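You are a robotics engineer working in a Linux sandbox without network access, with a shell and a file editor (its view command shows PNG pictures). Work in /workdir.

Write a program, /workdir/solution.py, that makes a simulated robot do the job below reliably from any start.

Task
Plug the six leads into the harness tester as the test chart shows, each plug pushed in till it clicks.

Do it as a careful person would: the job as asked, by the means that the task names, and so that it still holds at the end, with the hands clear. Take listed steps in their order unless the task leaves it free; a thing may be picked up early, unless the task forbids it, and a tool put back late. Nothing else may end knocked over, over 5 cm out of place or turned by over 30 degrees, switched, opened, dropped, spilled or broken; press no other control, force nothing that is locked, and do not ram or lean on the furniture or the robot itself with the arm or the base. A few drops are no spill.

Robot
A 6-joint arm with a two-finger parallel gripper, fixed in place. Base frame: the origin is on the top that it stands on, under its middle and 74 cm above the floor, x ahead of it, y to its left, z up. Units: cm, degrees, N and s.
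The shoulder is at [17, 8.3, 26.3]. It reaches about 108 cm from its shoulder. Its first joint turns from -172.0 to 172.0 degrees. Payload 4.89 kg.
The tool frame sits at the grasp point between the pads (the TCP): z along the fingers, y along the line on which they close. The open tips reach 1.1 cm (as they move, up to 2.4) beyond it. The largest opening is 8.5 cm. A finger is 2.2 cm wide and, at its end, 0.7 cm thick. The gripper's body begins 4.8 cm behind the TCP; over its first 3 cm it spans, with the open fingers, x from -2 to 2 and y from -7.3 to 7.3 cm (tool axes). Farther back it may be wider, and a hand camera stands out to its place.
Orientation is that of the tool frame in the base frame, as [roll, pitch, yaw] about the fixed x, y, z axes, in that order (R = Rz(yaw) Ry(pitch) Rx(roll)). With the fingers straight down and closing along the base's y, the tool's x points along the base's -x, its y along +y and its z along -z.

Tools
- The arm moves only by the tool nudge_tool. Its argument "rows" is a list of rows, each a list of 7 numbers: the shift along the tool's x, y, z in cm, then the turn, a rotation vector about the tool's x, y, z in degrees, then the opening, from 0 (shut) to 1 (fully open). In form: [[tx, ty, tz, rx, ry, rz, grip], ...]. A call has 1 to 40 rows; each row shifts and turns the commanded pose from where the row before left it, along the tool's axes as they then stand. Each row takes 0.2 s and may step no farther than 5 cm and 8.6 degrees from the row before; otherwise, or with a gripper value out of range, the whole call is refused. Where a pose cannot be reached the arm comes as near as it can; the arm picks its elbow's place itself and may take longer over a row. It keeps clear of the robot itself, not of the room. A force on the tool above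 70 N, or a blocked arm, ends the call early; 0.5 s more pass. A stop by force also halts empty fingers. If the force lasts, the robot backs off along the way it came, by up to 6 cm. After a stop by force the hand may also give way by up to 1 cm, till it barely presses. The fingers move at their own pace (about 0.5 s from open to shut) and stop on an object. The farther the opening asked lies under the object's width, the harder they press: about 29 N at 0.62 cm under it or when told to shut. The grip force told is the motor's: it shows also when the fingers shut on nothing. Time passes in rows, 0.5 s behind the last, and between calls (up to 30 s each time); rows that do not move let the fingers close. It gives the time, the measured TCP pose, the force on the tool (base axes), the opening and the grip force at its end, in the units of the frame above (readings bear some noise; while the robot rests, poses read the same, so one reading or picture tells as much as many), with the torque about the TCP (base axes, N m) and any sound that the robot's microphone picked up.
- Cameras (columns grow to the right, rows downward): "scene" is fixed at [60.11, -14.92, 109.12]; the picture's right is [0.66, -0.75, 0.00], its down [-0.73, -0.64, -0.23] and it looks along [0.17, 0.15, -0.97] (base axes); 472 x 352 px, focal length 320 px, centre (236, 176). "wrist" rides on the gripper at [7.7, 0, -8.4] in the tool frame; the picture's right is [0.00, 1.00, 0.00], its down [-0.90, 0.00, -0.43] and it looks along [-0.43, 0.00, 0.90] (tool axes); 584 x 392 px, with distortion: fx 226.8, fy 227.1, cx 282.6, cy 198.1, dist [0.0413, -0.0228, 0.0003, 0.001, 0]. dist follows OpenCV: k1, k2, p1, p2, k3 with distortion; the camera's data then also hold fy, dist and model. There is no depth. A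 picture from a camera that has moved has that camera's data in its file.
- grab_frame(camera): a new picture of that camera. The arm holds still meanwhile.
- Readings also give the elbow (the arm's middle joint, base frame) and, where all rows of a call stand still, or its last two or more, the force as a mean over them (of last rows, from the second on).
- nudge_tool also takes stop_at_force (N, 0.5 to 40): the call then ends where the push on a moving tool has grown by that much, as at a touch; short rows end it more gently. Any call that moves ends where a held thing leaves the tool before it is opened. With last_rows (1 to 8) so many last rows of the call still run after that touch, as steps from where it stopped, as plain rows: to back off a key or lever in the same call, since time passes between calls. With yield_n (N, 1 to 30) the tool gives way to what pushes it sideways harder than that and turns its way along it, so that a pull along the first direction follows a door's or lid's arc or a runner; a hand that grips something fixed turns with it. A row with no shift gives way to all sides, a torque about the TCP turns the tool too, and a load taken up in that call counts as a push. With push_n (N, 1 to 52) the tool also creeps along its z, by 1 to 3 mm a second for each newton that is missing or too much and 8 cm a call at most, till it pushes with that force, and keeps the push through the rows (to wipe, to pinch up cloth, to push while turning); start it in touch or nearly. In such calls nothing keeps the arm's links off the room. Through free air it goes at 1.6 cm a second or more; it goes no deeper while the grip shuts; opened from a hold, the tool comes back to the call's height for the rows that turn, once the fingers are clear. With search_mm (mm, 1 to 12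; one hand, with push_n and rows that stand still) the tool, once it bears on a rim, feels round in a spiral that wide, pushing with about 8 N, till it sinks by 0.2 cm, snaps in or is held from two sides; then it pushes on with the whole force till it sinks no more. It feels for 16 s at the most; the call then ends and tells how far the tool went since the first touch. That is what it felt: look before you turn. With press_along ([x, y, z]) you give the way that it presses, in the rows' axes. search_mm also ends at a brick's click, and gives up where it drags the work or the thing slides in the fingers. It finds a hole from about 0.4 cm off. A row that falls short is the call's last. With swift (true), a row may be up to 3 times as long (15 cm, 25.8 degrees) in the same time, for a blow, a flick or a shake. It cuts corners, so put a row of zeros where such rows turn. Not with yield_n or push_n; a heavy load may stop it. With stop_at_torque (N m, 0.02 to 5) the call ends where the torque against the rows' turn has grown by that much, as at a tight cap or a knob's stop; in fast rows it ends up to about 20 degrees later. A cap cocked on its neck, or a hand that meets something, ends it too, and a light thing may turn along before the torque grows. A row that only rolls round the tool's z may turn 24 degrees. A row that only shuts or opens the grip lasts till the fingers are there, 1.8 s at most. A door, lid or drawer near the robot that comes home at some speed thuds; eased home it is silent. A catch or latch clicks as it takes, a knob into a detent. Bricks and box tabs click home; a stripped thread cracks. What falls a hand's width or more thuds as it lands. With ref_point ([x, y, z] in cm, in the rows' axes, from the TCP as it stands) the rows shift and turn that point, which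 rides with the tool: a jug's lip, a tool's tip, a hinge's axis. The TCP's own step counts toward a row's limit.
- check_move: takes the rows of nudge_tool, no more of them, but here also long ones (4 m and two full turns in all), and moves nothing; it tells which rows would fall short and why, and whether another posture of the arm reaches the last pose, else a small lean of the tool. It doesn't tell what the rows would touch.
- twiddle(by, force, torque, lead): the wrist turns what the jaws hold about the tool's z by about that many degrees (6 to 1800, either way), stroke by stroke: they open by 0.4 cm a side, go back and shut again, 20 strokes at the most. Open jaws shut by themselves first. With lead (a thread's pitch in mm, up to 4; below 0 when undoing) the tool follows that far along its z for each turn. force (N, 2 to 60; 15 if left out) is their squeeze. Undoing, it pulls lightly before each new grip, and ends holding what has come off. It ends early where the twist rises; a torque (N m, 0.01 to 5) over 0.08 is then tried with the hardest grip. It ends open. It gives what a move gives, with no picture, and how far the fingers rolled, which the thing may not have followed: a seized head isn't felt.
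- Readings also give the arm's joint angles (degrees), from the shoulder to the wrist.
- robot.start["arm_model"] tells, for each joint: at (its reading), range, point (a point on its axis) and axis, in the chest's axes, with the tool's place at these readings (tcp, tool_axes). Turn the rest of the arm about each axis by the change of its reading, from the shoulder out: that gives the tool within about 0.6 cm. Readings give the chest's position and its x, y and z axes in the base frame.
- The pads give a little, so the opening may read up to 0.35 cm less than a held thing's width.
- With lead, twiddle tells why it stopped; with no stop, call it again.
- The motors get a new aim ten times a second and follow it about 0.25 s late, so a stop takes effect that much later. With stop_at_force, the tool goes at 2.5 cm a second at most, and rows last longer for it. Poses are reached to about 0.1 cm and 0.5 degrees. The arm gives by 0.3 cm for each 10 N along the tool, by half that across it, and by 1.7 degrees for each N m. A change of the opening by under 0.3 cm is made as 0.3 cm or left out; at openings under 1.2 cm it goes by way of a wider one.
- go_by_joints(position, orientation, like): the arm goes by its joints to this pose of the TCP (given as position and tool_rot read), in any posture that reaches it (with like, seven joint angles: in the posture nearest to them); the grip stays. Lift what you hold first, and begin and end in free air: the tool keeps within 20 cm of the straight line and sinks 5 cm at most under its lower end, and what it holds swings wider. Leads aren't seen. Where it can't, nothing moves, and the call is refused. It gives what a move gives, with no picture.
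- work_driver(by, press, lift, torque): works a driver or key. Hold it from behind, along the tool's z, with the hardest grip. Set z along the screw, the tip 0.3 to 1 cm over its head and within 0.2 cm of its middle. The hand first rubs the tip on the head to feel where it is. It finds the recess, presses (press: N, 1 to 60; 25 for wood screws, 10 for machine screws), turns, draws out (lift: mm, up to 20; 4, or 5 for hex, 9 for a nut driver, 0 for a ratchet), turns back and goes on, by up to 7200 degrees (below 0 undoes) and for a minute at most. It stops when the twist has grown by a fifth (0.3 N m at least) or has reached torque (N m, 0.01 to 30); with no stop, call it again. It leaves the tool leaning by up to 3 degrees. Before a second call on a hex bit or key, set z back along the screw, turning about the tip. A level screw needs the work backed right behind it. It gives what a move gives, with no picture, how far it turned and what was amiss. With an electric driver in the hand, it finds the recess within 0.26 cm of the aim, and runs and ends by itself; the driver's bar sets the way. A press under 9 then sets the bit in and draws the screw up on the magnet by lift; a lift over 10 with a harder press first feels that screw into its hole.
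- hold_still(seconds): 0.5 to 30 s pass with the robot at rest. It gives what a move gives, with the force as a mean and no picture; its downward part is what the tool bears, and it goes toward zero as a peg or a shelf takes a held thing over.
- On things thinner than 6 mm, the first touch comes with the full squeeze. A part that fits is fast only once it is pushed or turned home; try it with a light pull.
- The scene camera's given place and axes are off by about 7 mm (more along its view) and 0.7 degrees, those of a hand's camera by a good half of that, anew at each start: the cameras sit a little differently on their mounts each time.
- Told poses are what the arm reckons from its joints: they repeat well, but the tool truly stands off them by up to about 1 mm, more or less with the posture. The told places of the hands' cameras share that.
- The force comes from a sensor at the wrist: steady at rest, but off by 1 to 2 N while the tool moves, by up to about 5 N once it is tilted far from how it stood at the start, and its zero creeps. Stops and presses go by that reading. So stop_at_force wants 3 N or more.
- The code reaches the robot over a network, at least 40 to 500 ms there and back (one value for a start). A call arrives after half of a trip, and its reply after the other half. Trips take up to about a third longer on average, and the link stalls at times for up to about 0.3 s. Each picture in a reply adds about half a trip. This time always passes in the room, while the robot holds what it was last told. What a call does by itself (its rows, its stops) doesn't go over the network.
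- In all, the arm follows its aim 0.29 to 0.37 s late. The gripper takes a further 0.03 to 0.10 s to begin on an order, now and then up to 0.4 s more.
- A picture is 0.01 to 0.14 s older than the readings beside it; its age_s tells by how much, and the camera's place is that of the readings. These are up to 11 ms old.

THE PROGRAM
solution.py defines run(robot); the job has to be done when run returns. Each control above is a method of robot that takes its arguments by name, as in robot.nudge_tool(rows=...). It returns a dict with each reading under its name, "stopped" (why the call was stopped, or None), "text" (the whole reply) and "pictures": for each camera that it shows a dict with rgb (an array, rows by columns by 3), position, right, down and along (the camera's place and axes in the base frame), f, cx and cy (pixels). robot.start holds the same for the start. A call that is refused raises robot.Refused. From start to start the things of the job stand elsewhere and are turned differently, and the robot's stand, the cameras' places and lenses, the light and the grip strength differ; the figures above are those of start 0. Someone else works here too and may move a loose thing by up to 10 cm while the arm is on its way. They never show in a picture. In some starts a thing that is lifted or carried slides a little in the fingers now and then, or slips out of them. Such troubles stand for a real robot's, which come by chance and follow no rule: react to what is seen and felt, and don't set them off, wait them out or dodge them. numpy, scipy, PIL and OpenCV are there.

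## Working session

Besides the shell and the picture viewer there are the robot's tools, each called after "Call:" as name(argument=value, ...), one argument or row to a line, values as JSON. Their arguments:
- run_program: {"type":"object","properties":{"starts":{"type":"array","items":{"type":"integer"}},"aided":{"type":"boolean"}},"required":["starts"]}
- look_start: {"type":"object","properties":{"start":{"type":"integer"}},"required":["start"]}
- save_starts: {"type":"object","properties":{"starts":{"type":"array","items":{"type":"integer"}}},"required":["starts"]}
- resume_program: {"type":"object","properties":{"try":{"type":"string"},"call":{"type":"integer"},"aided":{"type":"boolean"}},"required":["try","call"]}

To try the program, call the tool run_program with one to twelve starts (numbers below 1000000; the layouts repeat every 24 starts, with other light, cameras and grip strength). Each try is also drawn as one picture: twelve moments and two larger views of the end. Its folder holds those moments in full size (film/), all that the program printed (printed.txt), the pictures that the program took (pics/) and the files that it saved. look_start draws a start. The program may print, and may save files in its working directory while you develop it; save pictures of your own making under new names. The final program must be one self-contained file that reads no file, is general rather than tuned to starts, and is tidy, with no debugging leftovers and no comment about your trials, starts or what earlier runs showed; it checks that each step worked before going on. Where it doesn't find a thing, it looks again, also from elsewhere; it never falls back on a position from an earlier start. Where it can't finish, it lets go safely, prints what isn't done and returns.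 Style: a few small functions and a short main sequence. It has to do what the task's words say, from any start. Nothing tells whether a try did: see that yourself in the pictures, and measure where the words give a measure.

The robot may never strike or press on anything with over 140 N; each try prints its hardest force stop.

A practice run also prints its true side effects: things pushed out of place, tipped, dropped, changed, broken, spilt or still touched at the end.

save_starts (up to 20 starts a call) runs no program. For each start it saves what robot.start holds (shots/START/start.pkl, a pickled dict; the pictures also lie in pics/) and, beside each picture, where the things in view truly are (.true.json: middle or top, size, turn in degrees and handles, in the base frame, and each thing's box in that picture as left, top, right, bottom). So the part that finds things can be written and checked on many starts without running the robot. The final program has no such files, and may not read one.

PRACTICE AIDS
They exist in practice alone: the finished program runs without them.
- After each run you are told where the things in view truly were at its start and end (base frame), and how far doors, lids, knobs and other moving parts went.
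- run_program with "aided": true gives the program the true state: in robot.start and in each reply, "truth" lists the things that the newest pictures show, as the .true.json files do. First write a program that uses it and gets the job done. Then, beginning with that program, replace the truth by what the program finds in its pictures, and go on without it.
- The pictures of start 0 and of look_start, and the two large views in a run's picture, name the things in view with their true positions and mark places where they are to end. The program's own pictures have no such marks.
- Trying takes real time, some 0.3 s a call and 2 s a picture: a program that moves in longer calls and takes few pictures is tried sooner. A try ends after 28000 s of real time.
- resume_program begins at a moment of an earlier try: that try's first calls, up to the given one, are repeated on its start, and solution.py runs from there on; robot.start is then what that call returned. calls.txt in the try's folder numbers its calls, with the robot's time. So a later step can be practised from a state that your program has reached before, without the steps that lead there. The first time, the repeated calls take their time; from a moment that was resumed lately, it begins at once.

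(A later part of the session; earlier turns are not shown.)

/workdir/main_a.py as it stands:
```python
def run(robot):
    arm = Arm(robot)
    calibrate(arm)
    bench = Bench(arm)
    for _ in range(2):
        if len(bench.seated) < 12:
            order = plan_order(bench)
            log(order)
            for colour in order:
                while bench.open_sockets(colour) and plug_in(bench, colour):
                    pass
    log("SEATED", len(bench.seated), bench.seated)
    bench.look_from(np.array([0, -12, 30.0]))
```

```bash
cd /workdir; grep -v "stopped in row" runs/013_start10/log.txt | cut -c1-190 | head -120
```

```text
[c27 f10 t33 w26] red [([6.7, -5.4], -29, 0.87), ([1.7, -3.0], -25, 0.81)] under {'orange'}
[c27 f10 t33 w26] blue [([-27.8, -4.9], -4, 0.9), ([-33.5, -4.6], -4, 0.89)] under set()
[c27 f10 t33 w26] yellow [([28.1, -9.7], -21, 0.88), ([33.2, -11.7], -21, 0.88)] under set()
[c27 f10 t33 w26] white [([-17.4, -11.4], 13, 0.93), ([-22.9, -12.7], 14, 0.91)] under set()
[c27 f10 t33 w26] orange [([-5.8, -13.0], 20, 0.79), ([-3.4, -12.9], 35, 0.68)] under {'red'}
[c27 f10 t33 w26] black [([17.8, -10.1], 6, 0.85), ([12.2, -10.5], 6, 0.8)] under set()
[c27 f10 t33 w26] ('red', 'black', 'orange', 'yellow', 'white', 'blue')
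[c33 f13 t45 w31] plug red A1 [ 1.71 -2.9   0.8 ] [-26.4   0.    0. ] 0.82 0.2 TRUE d[-0.01  0.11 -0.  ] yaw -26 tilt 90 z [0.0, 1.6]
[c38 f14 t52 w34] grasp [-11.4   0.   42. ] 3.35 0.2 1.91 [-0.8 -2.8] 0.74
[c41 f15 t72 w58] held [-2.1 -1.7] 0.78 1.91 TRUE d[-0.    0.39  0.05] yaw -2 tilt 90 z [5.1, 6.8]
[c43 f15 t77 w62] push A1 0 0 -1.08 [1.8, -3.1, -0.8] 1.91 False
[c45 f15 t81 w65] push A1 0 0.25 -1.07 [1.0, -2.5, -1.7] 1.91 False
[c47 f15 t86 w71] push A1 0 -0.25 -0.15 [0.6, -2.0, 1.4] 1.91 True
[c55 f18 t94 w77] plug red B2 [ 4.41 -7.3   0.8 ] [-64.1   0.    0. ] 0.84 0.08 TRUE d[-0.01  0.1  -0.  ] yaw -64 tilt 90 z [0.0, 1.6]
[c60 f19 t102 w81] grasp [-64.1   0.   30. ] 2.75 0.08 1.91 [-0.6 -0.9] 0.75
[c62 f20 t110 w92] held [0.4 0.5] 0.77 1.91 TRUE d[-0.    0.11  0.05] yaw -1 tilt 90 z [5.1, 6.7]
[c64 f20 t116 w98] push B2 0 0 0.04 [-6.2, -19.8, 1.3] 1.91 True
[c72 f23 t124 w104] plug black A6 [ 12.25 -10.5    0.8 ] [4.7 0.  0. ] 0.8 0.04 
[c77 f24 t132 w107] grasp [ 4.7  0.  42. ] 2.75 0.04 1.91 [0.2 0.4] 0.74
[c79 f25 t146 w118] held [-1.4 -1.1] 0.79 1.91 
[c82 f25 t154 w124] TROUBLE the arm fell short of a pose
[c108 f37 t189 w145] plug black A6 [-4.65 -1.45  0.56] [  2.5 -23.7   2.7] 0.37 None 
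[c112 f39 t194 w149] pull black 0.58 0.4 [ -2.6 -19.6   2.5] [15.  0.  5.] to [ -3.5 -18.4   0.8] [-1.  0.  0.]
[c116 f39 t202 w151] pinch 0.33
[c126 f42 t219 w166] plug black B3 [  7.76 -19.57   0.8 ] [-18.6   0.    0. ] 0.82 0.02 
[c131 f43 t226 w168] grasp [-18.6   0.   12. ] 2.75 0.02 1.88 [2.1 1.9] 0.63
[c133 f44 t236 w175] held [-0.1 -0.2] 0.6 1.88 
[c135 f44 t242 w179] push B3 0 0 0.14 [-3.2, -17.1, -0.7] 1.88 True
[c143 f47 t252 w185] plug black A6 [ -5.14 -18.01   1.02] [71.8 -0.   4.9] 0.82 0.18 
[c148 f48 t261 w188] grasp [71.8  0.  34.9] 2.75 0.18 1.91 [0.5 0.4] 0.69
[c150 f49 t270 w194] held [-0.2 -0. ] 0.78 1.91 
[c152 f49 t275 w199] push A6 0 0 -0.75 [0.8, -2.4, -0.2] 1.88 False
[c154 f49 t280 w202] push A6 0 0.25 -0.31 [0.6, -2.7, -1.8] 1.91 False
[c156 f49 t285 w206] push A6 0 -0.25 -0.73 [1.4, -2.1, -0.2] 1.88 False
[c158 f49 t289 w210] push A6 -0.2 0 -0.64 [0.9, -3.0, 0.4] 1.88 False
[c160 f49 t294 w212] push A6 0.2 0 -0.68 [1.6, -2.2, -0.9] 1.88 False
[c162 f49 t304 w220] TROUBLE the plug did not click into A6
[c170 f52 t313 w225] plug black A6 [ -5.09 -18.09   1.  ] [73.3 -0.   4.5] 0.8 0.19 
[c175 f53 t322 w228] grasp [73.3  0.  34.5] 2.75 0.19 1.91 [1.8 1.5] 0.69
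[c177 f54 t331 w235] held [-1.3 -0.9] 0.77 1.91 
[c179 f54 t336 w238] push A6 0 0 -0.69 [1.3, -0.8, -0.9] 1.88 False
[c181 f54 t341 w242] push A6 0 0.25 -0.29 [0.7, -2.1, -1.6] 1.91 False
[c183 f54 t346 w246] push A6 0 -0.25 -0.69 [1.0, -3.2, -0.5] 1.88 False
[c185 f54 t350 w249] push A6 -0.2 0 -0.66 [0.7, -2.8, -0.7] 1.88 False
[c187 f54 t354 w252] push A6 0.2 0 -0.72 [1.3, -2.3, -1.3] 1.88 False
[c189 f54 t365 w262] TROUBLE the plug did not click into A6
[c197 f57 t374 w267] plug black A6 [ -5.03 -18.13   1.02] [74.7 -0.   4.4] 0.81 0.18 
[c201 f59 t378 w271] pull black 0.28 0.09 [  1.1 -19.7   2.5] [79.  0.  5.] to [ -1.4 -20.2   0.8] [51.  0.  0.]
[c205 f59 t388 w275] pinch 0.36
[c215 f62 t401 w284] plug black A6 [ -2.34 -23.08   0.8 ] [90.6  0.   0. ] 0.79 0.0 
[c220 f63 t410 w287] grasp [90.6  0.  20. ] 2.75 0.0 1.91 [0.7 1.1] 0.78
[c222 f64 t421 w297] held [-0.5 -0.4] 0.75 1.88 
[c224 f64 t427 w301] push A6 0 0 0.06 [-1.7, -20.1, -2.9] 1.88 True
[c232 f67 t435 w306] plug orange B6 [-12.99 -14.07   0.8 ] [90.  0.  0.] 0.84 0.57 TRUE d[-0.    0.07 -0.  ] yaw 90 tilt 90 z [0.0, 1.6]
[c236 f69 t440 w310] pull orange 0.57 0.29 [ -8.7 -14.2   2.5] [61.  0.  5.] to [-10.1 -18.2   0.8] [19.  0.  0.]
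[c240 f69 t449 w314] pinch 0.4
[c250 f72 t461 w325] plug orange B6 [-13.7  -15.22   0.8 ] [77.5  0.   0. ] 0.84 0.37 TRUE d[-0.09  0.12 -0.  ] yaw 77 tilt 90 z [0.0, 1.6]
[c255 f73 t470 w329] grasp [49.5 -9.  15. ] 3.87 0.37 1.95 [-11.3 -11. ] 0.75
[c258 f74 t493 w353] held [-0.9 -0.8] 0.78 1.95 TRUE d[-0.2   0.82  0.15] yaw 4 tilt 89 z [5.1, 6.8]
[c260 f74 t499 w357] push B6 0 0 -1.08 [0.4, -1.7, 1.6] 1.95 False
[c262 f74 t503 w359] push B6 0 0.25 -1.07 [1.3, -0.5, 1.8] 1.95 False
[c264 f74 t507 w362] push B6 0 -0.25 -1.14 [5.8, 1.6, 0.3] 1.91 False
[c266 f74 t511 w365] push B6 -0.2 0 -1.08 [6.6, -0.8, 1.5] 1.95 False
[c268 f74 t515 w367] push B6 0.2 0 -0.98 [1.4, -1.0, -0.1] 1.95 False
[c269 f74 t517 w368] TROUBLE the plug did not click into B6
[c295 f86 t552 w388] plug orange A5 [  1.34 -19.37   1.07] [119.3  -0.   -8.3] 0.83 0.94 TRUE d[-0.13  0.07 -0.07] yaw 119 tilt 81 z [-0.1, 2.2]
[c299 f88 t557 w392] pull orange 0.76 0.3 [  7.6 -15.7   2.5] [94.  0.  5.] to [  7.8 -21.8   0.8] [51.  0.  0.]
[c303 f88 t572 w402] pinch 0.4
[c331 f100 t612 w431] plug orange A5 [  3.05 -18.77   1.53] [118.5  -0.   -0.2] 0.86 0.39 TRUE d[-0.04  0.08 -0.13] yaw 119 tilt 88 z [0.4, 2.5]
[c336 f101 t622 w435] grasp [90.5  0.  19.8] 3.87 0.39 1.91 [ -9.  -10.2] 0.78
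[c338 f102 t634 w446] held [-2.3 -0.9] 0.79 1.91 TRUE d[-0.    0.7   0.05] yaw 0 tilt 89 z [5.0, 6.8]
[c340 f102 t639 w451] push A5 0 0 -0.52 [-2.2, -2.7, -1.1] 1.91 True
[c366 f114 t673 w469] plug orange B6 [24.36 -2.05  4.42] [-7.1  0.  -2.5] 0.52 0.02 TRUE d[-0.16  0.17  0.38] yaw -5 tilt 85 z [3.8, 5.8]
[c371 f115 t680 w471] grasp [-6.7 -9.  12.4] 2.75 0.02 2.05 [-0.1  1.4] 0.07
[c373 f115 t683 w473] TROUBLE the orange lead was caught or dropped on the way
[c381 f118 t692 w479] TROUBLE the orange plug is no longer there
[c387 f121 t698 w483] TROUBLE the orange plug is no longer there
[c393 f124 t703 w487] plug orange B6 [15.69 -1.64  1.42] [-78.7  -0.  -13.2] 0.36 None TRUE d[ 0.11  0.06 -0.02] yaw 67 tilt 78 z [-0.2, 3.0]
[c397 f126 t708 w490] pull orange 0.83 0.39 [12.2 -6.7  2.7] [17.  0. 25.] to [13.1 -8.4  0.8] [-50.   0.   0.]
[c401 f126 t715 w493] pinch 0.33
[c411 f129 t728 w503] plug orange B6 [15.29 -9.38  1.2 ] [-88.3  -0.   -0.6] 0.87 None TRUE d[-0.08  0.09  0.  ] yaw 90 tilt 90 z [-0.1, 2.4]
[c415 f131 t732 w507] pull orange 0.45 0.1 [ 10.9 -12.9   2.5] [8. 0. 5.] to [ 11.9 -12.8   0.8] [-76.   0.   0.]
[c419 f131 t740 w509] pinch 0.26
[c429 f134 t752 w517] plug orange B6 [ 12.14 -12.79   1.18] [-91.1  -0.   -1.1] 0.88 0.15 TRUE d[-0.03  0.1   0.02] yaw 88 tilt 90 z [-0.1, 2.4]
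[c434 f135 t761 w520] grasp [-75.9  -9.   13.9] 3.35 0.15 1.68 [-4.  -2.4] 0.7
[c434 f135 t761 w520] TROUBLE the orange plug is not square in the fingers
[c442 f138 t770 w526] plug yellow A3 [27.96 -9.69  0.8 ] [-21.   0.   0.] 0.89 0.08 TRUE d[-0.05  0.11 -0.  ] yaw -21 tilt 90 z [0.0, 1.6]
[c447 f139 t778 w529] grasp [-21.   0.  42.] 2.75 0.08 1.91 [0.2 0.7] 0.75
[c450 f140 t804 w550] held [0.5 0.7] 0.79 1.91 TRUE d[-0.    0.09 -0.15] yaw 0 tilt 91 z [4.8, 6.5]
[c452 f140 t811 w555] push A3 0 0 0.1 [-1.2, -3.1, -0.5] 1.91 True
[c462 f144 t823 w562] plug yellow B4 [ 15.16 -21.72   0.8 ] [-84.5   0.    0. ] 0.88 0.35 TRUE d[-0.05  0.14 -0.  ] yaw -85 tilt 90 z [0.0, 1.6]
[c467 f145 t832 w565] grasp [-84.5   0.   12. ] 2.75 0.35 1.91 [1.5 3.3] 0.78
[c469 f146 t843 w580] held [2.8 1.1] 0.72 1.91 TRUE d[-0.   -0.09 -0.05] yaw 0 tilt 90 z [5.0, 6.6]
[c471 f146 t849 w586] push B4 0 0 0.21 [-4.0, -13.4, 0.7] 1.88 True
[c479 f149 t858 w593] plug white B5 [-18.41 -12.77   0.8 ] [-15.4   0.    0. ] 0.82 0.33 TRUE d[ 0.02  0.16 -0.  ] yaw -16 tilt 90 z [0.0, 1.6]
[c484 f150 t867 w596] grasp [-15.4   0.   42. ] 2.75 0.33 1.88 [ 0. -1.] 0.73
[c487 f151 t891 w617] held [-0.9  0.1] 0.76 1.88 TRUE d[-0.    0.32  0.15] yaw -1 tilt 90 z [5.2, 6.8]
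[c490 f151 t899 w625] TROUBLE the arm fell short of a pose
[c516 f163 t940 w653] plug white B5 [-13.93 -19.85   1.14] [ 94.3 -17.   -4.4] 0.94 0.24 TRUE d[-0.06  0.14 -0.04] yaw 94 tilt 88 z [-0.1, 2.3]
[c521 f164 t952 w656] grasp [ 79.3 -17.   25.6] 3.35 0.24 1.91 [-1.1 -2.1] 0.65
[c524 f165 t973 w672] held [-3.4 -2.8] 0.66 1.91 TRUE d[-0.    0.32 -0.15] yaw 0 tilt 95 z [4.6, 6.7]
[c526 f165 t981 w676] push B5 0 0 -1.01 [1.6, -2.7, -1.8] 1.91 False
[c528 f165 t985 w679] push B5 0 0.25 -0.96 [2.1, -1.4, -1.0] 1.91 False
[c530 f165 t990 w682] push B5 0 -0.25 -0.59 [1.3, 0.0, 1.1] 1.91 False
[c532 f165 t995 w685] push B5 -0.2 0 -0.05 [2.5, 6.4, 0.0] 1.88 True
[c540 f168 t1006 w692] plug white A4 [-58.21 -19.4    4.32] [-3.8 20.4 -9.3] 0.69 None TRUE d[78.61 16.42 -3.52] yaw 33 tilt 90 z [0.0, 1.6]
[c541 f168 t1009 w693] TROUBLE the arm fell short of a pose
[c542 f168 t1010 w693] TROUBLE the arm fell short of a pose
[c543 f168 t1010 w693] TROUBLE the arm fell short of a pose
[c544 f168 t1011 w693] TROUBLE the arm fell short of a pose
[c545 f168 t1012 w694] TROUBLE the arm fell short of a pose
[c546 f168 t1013 w694] TROUBLE the arm fell short of a pose
[c552 f171 t1020 w699] plug blue B1 [-27.81  -4.93   0.8 ] [-4.3  0.   0. ] 0.88 0.05 TRUE d[-0.09  0.11 -0.  ] yaw -4 tilt 90 z [0.0, 1.6]
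[c557 f172 t1028 w702] grasp [-4.3  0.  42. ] 2.75 0.05 1.88 [0.  0.7] 0.78
[c560 f173 t1050 w718] held [-0.2 -0.7] 0.79 1.88 TRUE d[0.1  0.2  0.05] yaw 0 tilt 91 z [5.1, 6.7]
[c563 f173 t1057 w724] TROUBLE the arm fell short of a pose
[c589 f185 t1096 w745] plug blue A2 [-19.74 -14.22   0.8 ] [45.5  0.   0. ] 0.87 0.72 TRUE d[-0.06  0.11 -0.  ] yaw 46 tilt 90 z [0.0, 1.6]
[c593 f187 t1101 w749] pull blue 0.64 0.38 [ -8.2 -22.6   2.5] [61.  0.  5.] to [-17.4 -19.1   0.8] [4. 0. 0.]
[c597 f187 t1110 w752] pinch 0.33
[c607 f190 t1126 w767] plug blue B1 [-1.39 -8.4   2.32] [-12.1   0.  -13.2] 0.91 0.59 TRUE d[-0.01  0.1  -0.12] yaw -11 tilt 76 z [0.8, 3.5]
```

```bash
cd /workdir; grep -v "stopped in row" runs/013_start19/log.txt | cut -c1-170
```

```text
[c27 f10 t36 w26] red [([4.0, -3.4], 7, 0.85), ([9.5, -2.7], 7, 0.7)] under set()
[c27 f10 t36 w26] blue [([-33.4, -13.9], -17, 0.9), ([-28.0, -15.5], -18, 0.88)] under set()
[c27 f10 t36 w26] yellow [([30.4, -8.9], 19, 0.87), ([35.7, -7.0], 18, 0.87)] under set()
[c27 f10 t36 w26] white [([-29.4, -2.0], -7, 0.93), ([-23.9, -2.8], -6, 0.77)] under {'blue'}
[c27 f10 t36 w26] orange [([-0.3, -12.5], -1, 0.87), ([-6.0, -12.4], 0, 0.86)] under set()
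[c27 f10 t36 w26] black [([20.7, -6.8], -5, 0.86), ([15.1, -6.1], -5, 0.8)] under set()
[c27 f10 t36 w26] ('red', 'black', 'orange', 'blue', 'yellow', 'white')
[c33 f13 t47 w32] plug red A1 [ 3.91 -3.38  0.8 ] [8.5 0.  0. ] 0.82 0.13 TRUE d[ 0.09 -0.08  0.  ] yaw 9 tilt 90 z [0.0, 1.6]
[c38 f14 t56 w35] grasp [ 8.5  0.  42. ] 2.75 0.13 1.89 [0.4 0.1] 0.76
[c41 f15 t77 w53] held [-0.   0.1] 0.78 1.89 TRUE d[ 0.   -0.03  0.15] yaw -0 tilt 90 z [5.1, 6.8]
[c43 f15 t84 w58] push A1 0 0 0.16 [12.9, 1.8, -8.1] 1.89 True
[c51 f18 t94 w65] plug red B2 [  2.66 -13.31   0.8 ] [-61.6   0.    0. ] 0.82 0.29 TRUE d[ 0.03 -0.14  0.1 ] yaw -61 tilt 84 z [-0.1, 2.0]
[c56 f19 t105 w69] grasp [-89.6   0.   12. ] 3.87 0.29 1.92 [-10.5  -9. ] 0.83
[c58 f20 t113 w78] held [-2.6 -1.6] 0.83 1.92 TRUE d[0.   0.74 0.15] yaw -1 tilt 83 z [4.9, 7.1]
[c60 f20 t118 w82] push B2 0 0 -1.26 [2.1, -0.8, -2.5] 1.92 False
[c62 f20 t122 w85] push B2 0 0.25 -1.29 [1.1, -0.2, -5.0] 1.92 False
[c64 f20 t126 w88] push B2 0 -0.25 -1.25 [0.6, -0.9, 0.9] 1.89 False
[c66 f20 t129 w92] push B2 -0.2 0 -1.23 [-0.7, 0.5, -0.5] 1.92 False
[c68 f20 t133 w95] push B2 0.2 0 -1.25 [-1.2, -3.7, 1.0] 1.92 False
[c70 f20 t143 w103] TROUBLE the plug did not click into B2
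[c78 f23 t153 w110] plug red B2 [  3.03 -13.02   1.05] [-75.4   0.   -5.6] 0.84 0.16 TRUE d[ 0.07 -0.04 -0.05] yaw -75 tilt 83 z [-0.1, 2.1]
[c83 f24 t164 w113] grasp [-90.4   0.    6.4] 3.35 0.16 1.89 [-1.4  0.1] 0.8
[c85 f25 t172 w121] held [-2.1 -1.9] 0.76 1.92 TRUE d[ 0.1   0.14 -0.15] yaw -1 tilt 88 z [4.9, 6.6]
[c87 f25 t179 w126] push B2 0 0 -0.15 [2.0, -0.9, 1.5] 1.89 True
[c95 f28 t187 w131] plug black A6 [15.18 -6.16  0.8 ] [-6.9  0.   0. ] 0.78 0.04 
[c100 f29 t195 w134] grasp [-6.9  0.  30. ] 2.75 0.04 1.92 [ 0.5 -0.2] 0.79
[c102 f30 t211 w147] held [-0.8 -0.1] 0.81 1.92 TRUE d[ 0.   -0.15 -0.15] yaw 1 tilt 90 z [4.9, 6.6]
[c104 f30 t217 w152] push A6 0 0 0.08 [20.6, 0.2, -6.2] 1.92 True
[c112 f33 t227 w158] plug black B3 [17.92 -8.99  0.8 ] [-49.6   0.    0. ] 0.81 0.04 
[c117 f34 t237 w161] grasp [-49.6   0.   42. ] 2.75 0.04 1.89 [0.4 0.2] 0.78
[c119 f35 t245 w168] held [-0.4 -0.5] 0.8 1.92 
[c121 f35 t252 w171] push B3 0 0 0.04 [20.1, -1.3, -7.2] 1.89 True
[c131 f39 t263 w178] plug orange B6 [ -0.29 -11.2    0.8 ] [-7.5  0.   0. ] 0.68 0.81 TRUE d[ 0.08 -0.05  0.  ] yaw -7 tilt 90 z [0.0, 1.6]
[c135 f41 t268 w182] pull orange 0.35 0.15 [ -1.  -20.5   2.5] [-8.  0.  5.] to [ -0.7 -19.2   0.8] [-5.  0.  0.]
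[c139 f41 t278 w185] pinch 0.36
[c149 f44 t292 w196] plug orange B6 [ -0.23 -18.34   0.8 ] [0.9 0.  0. ] 0.84 0.36 TRUE d[ 0.02 -0.12  0.  ] yaw 1 tilt 90 z [0.0, 1.6]
[c154 f45 t300 w200] grasp [28.9  0.  30. ] 3.87 0.36 0.2 [-0.9 -0.9] -0.35
[c154 f45 t300 w200] TROUBLE the orange plug is not square in the fingers
[c162 f48 t311 w209] plug orange B6 [ -2.01 -14.45   0.8 ] [3.8 0.  0. ] 0.79 0.26 TRUE d[ 0.   -0.11  0.  ] yaw 4 tilt 90 z [0.0, 1.6]
[c167 f49 t320 w214] grasp [18.8  0.  42. ] 3.35 0.26 1.92 [-0.9 -1. ] 0.46
[c170 f50 t340 w241] held [-0.6 -0.5] 0.57 1.92 TRUE d[0.   0.32 0.05] yaw -0 tilt 89 z [5.1, 6.8]
[c172 f50 t346 w248] push B6 0 0 -0.24 [1.4, 0.5, -2.6] 1.92 True
[c180 f53 t356 w258] plug orange A5 [ -0.96 -13.52   0.8 ] [69.6  0.   0. ] 0.85 0.1 TRUE d[ 0.06 -0.03  0.  ] yaw 70 tilt 90 z [0.0, 1.6]
[c185 f54 t365 w261] grasp [69.6 -0.  30. ] 2.75 0.1 1.92 [-1.  -1.6] 0.79
[c187 f55 t374 w267] held [0.5 1. ] 0.79 1.92 TRUE d[ 0.    0.05 -0.05] yaw -0 tilt 90 z [5.0, 6.6]
[c189 f55 t381 w272] push A5 0 0 0.04 [21.0, 0.0, -6.7] 1.92 True
[c197 f58 t392 w279] plug blue B1 [-27.92 -15.51   1.01] [-18.1   0.   -1.2] 0.92 0.62 TRUE d[ 0.01 -0.01 -0.11] yaw -18 tilt 88 z [0.0, 1.7]
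[c201 f60 t396 w283] pull blue 0.57 0.25 [-30.6 -24.4   2.5] [-18.   0.   5.] to [-29.8 -19.2   0.8] [-35.   0.   0.]
[c205 f60 t405 w286] pinch 0.33
[c215 f63 t419 w296] plug blue B1 [-29.77 -18.98   0.8 ] [-33.6   0.    0. ] 0.89 0.41 TRUE d[ 0.06 -0.05  0.  ] yaw -34 tilt 90 z [0.0, 1.6]
[c220 f64 t428 w300] grasp [-5.6  0.  42. ] 3.87 0.41 2.04 [-4.8 -6.7] 0.53
[c220 f64 t428 w300] TROUBLE the blue plug is not square in the fingers
[c228 f67 t438 w307] plug blue B1 [-29.23 -18.34   0.8 ] [-23.9   0.    0. ] 0.89 0.32 TRUE d[0.02 0.01 0.  ] yaw -24 tilt 90 z [0.0, 1.6]
[c233 f68 t448 w312] grasp [-8.9  0.  42. ] 3.35 0.32 1.92 [-1.9 -4.6] 0.8
[c236 f69 t470 w329] held [-0.8  0.2] 0.82 1.92 TRUE d[-0.1   0.24 -0.15] yaw -1 tilt 88 z [4.8, 6.7]
[c238 f69 t476 w333] push B1 0 0 -0.53 [0.2, 1.4, -1.6] 1.92 False
[c240 f69 t480 w336] push B1 0 0.25 -1.07 [0.3, 1.2, -1.7] 1.92 False
[c242 f69 t484 w339] push B1 0 -0.25 -0.97 [0.5, 0.6, -1.3] 1.89 False
[c244 f69 t489 w341] push B1 -0.2 0 -1.0 [0.8, 0.4, -1.7] 1.89 False
[c246 f69 t494 w344] push B1 0.2 0 -0.52 [-0.4, -2.2, 1.0] 1.89 False
[c249 f69 t515 w364] TROUBLE the plug did not click into B1
[c257 f72 t524 w370] plug blue B1 [-29.29 -18.19   0.8 ] [-5.9  0.   0. ] 0.89 0.37 TRUE d[-0.02 -0.04  0.  ] yaw -6 tilt 90 z [0.0, 1.6]
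[c261 f74 t529 w374] pull blue 0.24 0.1 [-29.8 -23.5   2.5] [-2.  0.  5.] to [-29.6 -23.2   0.8] [-2.  0.  0.]
[c265 f74 t537 w376] pinch 0.33
[c275 f77 t550 w387] plug blue B1 [-28.81 -21.94   0.8 ] [-10.7   0.    0. ] 0.9 0.09 TRUE d[-0.   -0.08  0.  ] yaw -10 tilt 90 z [0.0, 1.6]
[c280 f78 t558 w390] grasp [-10.7   0.   30. ] 2.75 0.09 1.92 [-0.9 -1.3] 0.8
[c283 f79 t580 w407] held [-0.3 -0.6] 0.78 1.92 TRUE d[ 0.    0.04 -0.15] yaw -0 tilt 90 z [4.8, 6.5]
[c285 f79 t587 w411] push B1 0 0 -0.1 [1.3, 0.4, -1.4] 1.89 True
[c293 f82 t597 w417] plug blue A2 [-26.86 -21.16   0.8 ] [92.9  0.   0. ] 0.88 0.4 TRUE d[ 0.05 -0.07  0.  ] yaw 93 tilt 89 z [0.0, 1.7]
[c298 f83 t608 w421] grasp [107.9   0.   12. ] 3.35 0.4 1.92 [-0.6  0. ] 0.74
[c300 f84 t619 w430] held [0.1 0.1] 0.77 1.92 TRUE d[0.   0.06 0.05] yaw -0 tilt 89 z [5.1, 6.8]
[c302 f84 t626 w434] push A2 0 0 -0.04 [-4.7, 2.6, -0.8] 1.89 True
[c310 f87 t637 w441] plug yellow A3 [30.37 -8.93  0.8 ] [19.6  0.   0. ] 0.9 0.15 TRUE d[ 0.02 -0.05  0.  ] yaw 20 tilt 90 z [0.0, 1.6]
[c315 f88 t646 w444] grasp [ 4.6  0.  30. ] 3.35 0.15 1.92 [-0.8 -1.1] 0.8
[c318 f89 t673 w469] held [0.4 0.5] 0.8 1.92 TRUE d[ 0.   -0.24 -0.15] yaw -0 tilt 91 z [4.8, 6.5]
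[c320 f89 t680 w473] push A3 0 0 -0.02 [1.0, 0.6, -1.9] 1.89 True
[c328 f92 t692 w479] plug yellow B4 [ 17.92 -15.97   0.8 ] [-55.4   0.    0. ] 0.87 0.16 TRUE d[ 0.07 -0.    0.  ] yaw -55 tilt 90 z [0.0, 1.6]
[c333 f93 t702 w484] grasp [-70.4   0.   20. ] 3.35 0.16 1.92 [4.8 4.8] 0.74
[c335 f94 t710 w494] held [-1.3 -1.2] 0.77 1.92 TRUE d[ 0.   -0.17 -0.05] yaw -0 tilt 90 z [5.0, 6.7]
[c337 f94 t717 w501] push B4 0 0 0.21 [17.0, 0.7, -4.8] 1.92 True
[c363 f106 t761 w525] plug white B5 [-29.25  -2.16   0.8 ] [12.7  0.   0. ] 0.9 0.35 TRUE d[ 0.05 -0.06  0.  ] yaw 13 tilt 90 z [0.0, 1.6]
[c368 f107 t770 w527] grasp [-15.3  -0.   42. ] 3.87 0.35 2.0 [-4.2 -2.3] 0.6
[c368 f107 t770 w527] TROUBLE the white plug is not square in the fingers
[c388 f116 t800 w545] plug white B5 [-29.37  -1.74   0.8 ] [-2.9  0.   0. ] 0.84 0.23 TRUE d[ 0.08 -0.09  0.  ] yaw -3 tilt 90 z [0.0, 1.6]
[c393 f117 t810 w550] grasp [-17.9   0.   42. ] 3.35 0.23 1.96 [-10.2  -9.6] 0.58
[c396 f117 t822 w558] TROUBLE the white lead was caught or dropped on the way
[c416 f126 t851 w576] plug white B5 [-29.37  -1.61   0.8 ] [-10.1   0.    0. ] 0.71 0.26 TRUE d[0.18 0.68 0.  ] yaw -11 tilt 90 z [0.0, 1.6]
[c420 f128 t858 w580] pull white 0.29 0.11 [-30.5  -7.3   2.7] [-10.   0.  25.] to [-30.4 -18.5   0.8] [1. 0. 0.]
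[c424 f128 t865 w582] pinch 0.33
[c434 f131 t884 w596] plug white B5 [-24.45 -12.86   0.8 ] [7.3 0.  0. ] 0.9 0.02 TRUE d[ 0.05 -0.07  0.  ] yaw 7 tilt 90 z [0.0, 1.6]
[c439 f132 t893 w598] grasp [ 7.3  0.  20. ] 2.75 0.02 1.89 [1.1 1.2] 0.71
[c442 f133 t920 w616] held [-0.8 -0.7] 0.82 1.89 TRUE d[ 0.   -0.18  0.15] yaw -0 tilt 90 z [5.2, 6.8]
[c444 f133 t926 w620] push B5 0 0 0.06 [18.7, -0.7, -6.5] 1.89 True
[c452 f136 t939 w629] plug white A4 [ -5.61 -21.1    0.8 ] [91.9  0.   0. ] 0.92 0.04 TRUE d[ 0.1  -0.05  0.  ] yaw 92 tilt 90 z [0.0, 1.6]
[c457 f137 t951 w632] grasp [91.9  0.  42. ] 2.75 0.04 1.92 [-0.2 -0.8] 0.77
[c459 f138 t962 w643] held [ 0.6 -0.8] 0.82 1.92 TRUE d[ 0.1  -0.04 -0.05] yaw -0 tilt 91 z [5.0, 6.6]
[c461 f138 t968 w650] push A4 0 0 0.14 [19.3, -0.4, -6.8] 1.92 True
[c463 f138 t971 w651] SEATED 12 {'A1': 'red', 'B2': 'red', 'A6': 'black', 'B3': 'black', 'B6': 'orange', 'A5': 'orange', 'B1': 'blue', 'A2': 'blue', 'A3': 'yellow', 'B4':
```

```bash
cd /workdir; ls; wc -l p*.py dev.py main_a.py; cat p1_base.py
```

```text
__pycache__
build.sh
data.py
dev.py
edge.py
find0.py
geo0.py
geo1.py
geo2.py
lib0.py
main_a.py
p1_base.py
p2_tester.py
p3_see.py
p4_bench.py
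p5_handle.py
pics
runs
shots
solution.py
start0
stats.py
tm.py
tmp
tt.py
tv.py
vf.py
vm.py
  202 p1_base.py
  125 p2_tester.py
  240 p3_see.py
  120 p4_bench.py
  295 p5_handle.py
   41 dev.py
   13 main_a.py
 1036 total
"""Plug six leads into the harness tester as its test chart shows.

Lengths are in cm, angles in degrees. Work is planned in the tester's frame: its origin is on the
bench under the middle of the socket face, x runs from A1 to B6, y into the tester and z up.
"""
import functools
import itertools
from dataclasses import dataclass

import cv2
import numpy as np
from scipy.ndimage import gaussian_filter1d, map_coordinates
from scipy.optimize import least_squares
from scipy.spatial.transform import Rotation

CHART = {"red": ("A1", "B2"), "blue": ("A2", "B1"), "yellow": ("A3", "B4"),
         "white": ("A4", "B5"), "orange": ("A5", "B6"), "black": ("A6", "B3")}

# The tester: its case, the two blue panels on its face and the sockets.
CASE_HALF, CASE_DEPTH, CASE_TOP = 28.0, 9.0, 10.3
PANEL_X, PANEL_Z = (1.3, 26.7), (2.46, 9.26)
SOCKET_FIRST, SOCKET_PITCH, SOCKET_Z = 3.5, 4.2, 4.65
BENCH_FRONT = -32.0

# A plug, from its middle: y points to the nose.
BODY = np.array(list(itertools.product((-0.96, 0.96), (-1.2, 1.4), (-0.8, 0.8))))
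NOSE = np.array(list(itertools.product((-0.7, 0.7), (1.4, 2.25), (-0.5, 0.5))))
BOOT = np.array([(x * r, y, z * r) for y, r in ((-1.2, 0.4), (-2.6, 0.25)) for x in (-1, 1) for z in (-1, 1)])
LYING_Z, SEATED_Y, CABLE_Z, CABLE_LENGTH = 0.8, -1.42, 0.25, 39.0
CELL = 0.15

# The arm and its hand.
UPPER_ARM, FOREARM, SIDE_STEP, WRIST_STEP, HAND_LENGTH = 42.5, 39.2, 13.4, 10.0, 24.2
FULL_OPEN, TIP, PAD_HALF = 8.5, 2.4, 1.1
CAMERA = np.array([7.7, 0.0, -8.4])
UP = np.array([0.0, 0.0, 1.0])

# Getting about: a height clear of all leads, a pose that every other is reached from, and places to look from.
SAFE_Z, APPROACH = 8.5, 6.5
HUB = (np.array([0.0, -20.0, 14.0]), np.array([0.0, 0.0, 25.0]))
SURVEY = [(0, -19, 28), (-23, -19, 28), (23, -19, 28), (12, -27, 28), (-12, -27, 28), (-36, -10, 28), (36, -10, 28),
          (-12, -8, 22), (12, -8, 22)]


class Trouble(Exception):
    """A step did not work."""


# ---------------------------------------------------------------- geometry

def turn(axes, angles):
    return Rotation.from_euler(axes, angles, degrees=True).as_matrix()


def corners(box):
    return np.array(list(itertools.product(*box)))


def wrap(angle):
    return (angle + 180.0) % 360.0 - 180.0


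FINGERS_DOWN = np.array([[0.0, 1.0, 0.0], [1.0, 0.0, 0.0], [0.0, 0.0, -1.0]])


def hand_axes(angles):
    """Tool axes for (heading, roll, tilt); at zero the fingers hang down, camera toward the tester."""
    return turn("ZYX", angles) @ FINGERS_DOWN


def hand_angles(axes):
    return Rotation.from_matrix(axes @ FINGERS_DOWN.T).as_euler("ZYX", degrees=True)


def socket_place(name):
    number = int(name[1])
    side, steps = (-1, 6 - number) if name[0] == "A" else (1, number - 1)
    return np.array([side * (SOCKET_FIRST + SOCKET_PITCH * steps), 0.0, SOCKET_Z])


@dataclass
class View:
    """A picture with its camera's place and axes (right, down, along) in some frame."""
    picture: dict
    place: np.ndarray
    axes: np.ndarray

    @classmethod
    def of(cls, picture, tester=(0, 0, 0), mount=(0,) * 6):
        """The view in the frame of a tester at (x, y, yaw), with the camera mount's error taken out."""
        axes = np.column_stack([picture["right"], picture["down"], picture["along"]])
        place = picture["position"] + axes @ mount[:3] - [tester[0], tester[1], 0]
        back = turn("z", -tester[2])
        return cls(picture, back @ place, back @ axes @ Rotation.from_rotvec(mount[3:], degrees=True).as_matrix())

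    def pixels(self, points):
        pic = self.picture
        local = (points - self.place) @ self.axes
        x, y = np.moveaxis(local[..., :2] / np.maximum(local[..., 2:], 1e-3), -1, 0).clip(-3, 3)
        k1, k2, p1, p2, _ = pic.get("dist", np.zeros(5))
        r2 = np.minimum(x * x + y * y, 2.8)
        gain = 1 + k1 * r2 + k2 * r2 * r2
        return np.stack([pic["f"] * (x * gain + 2 * p1 * x * y + p2 * (r2 + 2 * x * x)) + pic["cx"],
                         pic.get("fy", pic["f"]) * (y * gain + p1 * (r2 + 2 * y * y) + 2 * p2 * x * y) + pic["cy"]], -1)

    def sees(self, points, border=6):
        pixels = self.pixels(points)
        size = np.array(self.picture["rgb"].shape[1::-1])
        return ((pixels > border) & (pixels < size - border)).all(-1)

    def flatten(self, image, xs, ys, z):
        """The image as it falls on the level plane at height z."""
        x, y = np.meshgrid(xs, ys)
        pixels = self.pixels(np.stack([x, y, np.full_like(x, z)], -1)).astype(np.float32)
        return cv2.remap(image, pixels[..., 0], pixels[..., 1], cv2.INTER_LINEAR)


# ---------------------------------------------------------------- the arm

class Arm:
    """Moves and pictures in the tester's frame."""

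    def __init__(self, robot):
        self.robot = robot
        self.reply = robot.start
        self.tester = np.zeros(3)
        self.mount = np.zeros(6)
        self.white = np.full(3, 180.0)
        self.hand = None
        self.opening = FULL_OPEN
        self.shoulder = np.add(robot.start["chest position"], robot.start["arm_model"]["point"][0])

    def pose(self):
        back = turn("z", -self.tester[2])
        place = back @ (np.array(self.reply["position"]) - [*self.tester[:2], 0])
        return place, hand_angles(back @ turn("xyz", self.reply["tool_rot"]))

    def in_reach(self, place, angles, margin=0.25):
        """Whether the arm takes this pose in its working posture, neither stretched nor folded too far."""
        forth = turn("z", self.tester[2])
        axes = forth @ hand_axes(angles)
        wrist = forth @ place + [*self.tester[:2], 0] - HAND_LENGTH * axes[:, 2] - self.shoulder
        radius = np.hypot(*wrist[:2])
        if radius < 2 * SIDE_STEP:
            return False
        swing = np.arctan2(wrist[1], wrist[0]) - np.arcsin(SIDE_STEP / radius)
        side = np.array([-np.sin(swing), np.cos(swing), 0.0])
        link = np.cross(axes[:, 2], side)
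        link /= np.linalg.norm(link)
        span = np.linalg.norm(wrist - SIDE_STEP * side - WRIST_STEP * link)
        last_joint = np.degrees(np.arctan2(link @ axes[:, 1], -link @ axes[:, 0]))
        unwound = np.degrees(swing) + 90 - self.tester[2] - angles[0]
        return 17.5 < span < UPPER_ARM + FOREARM - margin and abs(unwound + wrap(last_joint - unwound)) < 168

    def rows(self, path, step=4.0, swing=7.0):
        """Rows that lead from the present pose through the (place, angles) poses of a path."""
        place, angles = self.pose()
        rows = []
        for goal, goal_angles in path:
            shift, change = np.subtract(goal, place), np.subtract(goal_angles, angles)
            count = int(np.ceil(max(np.linalg.norm(shift) / step, np.abs(change).sum() / swing, 1e-6)))
            for _ in range(count):
                axes = hand_axes(angles)
                place, angles = place + shift / count, angles + change / count
                spin = Rotation.from_matrix(axes.T @ hand_axes(angles)).as_rotvec(degrees=True)
                rows.append([*(axes.T @ shift / count).tolist(), *spin.tolist(), self.opening / FULL_OPEN])
        return rows

    def can_follow(self, path):
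        return "would fall short" not in self.robot.check_move(rows=self.rows(path, 8.0, 16.0)[:40])["text"]

    def move(self, *path, step=4.0, force=None):
        """Follow a path. With a force limit, say whether it got through; else it has to get there."""
        rows = self.rows(path, step)
        limit = {"stop_at_force": force} if force else {}
        for first in range(0, len(rows), 40):
            self.reply = self.robot.nudge_tool(rows=rows[first:first + 40], **limit)
            if self.reply["stopped"]:
                if force:
                    return False
                raise Trouble("the arm was stopped: " + self.reply["stopped"])
        place, angles = self.pose()
        if np.linalg.norm(place - path[-1][0]) > 0.8 or np.abs(angles - path[-1][1]).max() > 3:
            raise Trouble("the arm fell short of a pose")
        return True

    def shift(self, offset, **options):
        place, angles = self.pose()
        return self.move((place + offset, angles), **options)

    def grip(self, opening):
        self.opening = opening
        self.reply = self.robot.nudge_tool(rows=[[0, 0, 0, 0, 0, 0, opening / FULL_OPEN]])
        return self.reply["grip_width"]

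    def picture(self, camera="wrist"):
        return self.robot.grab_frame(camera=camera)["pictures"][camera]

    def look(self):
        return View.of(self.picture(), self.tester, self.mount)
```

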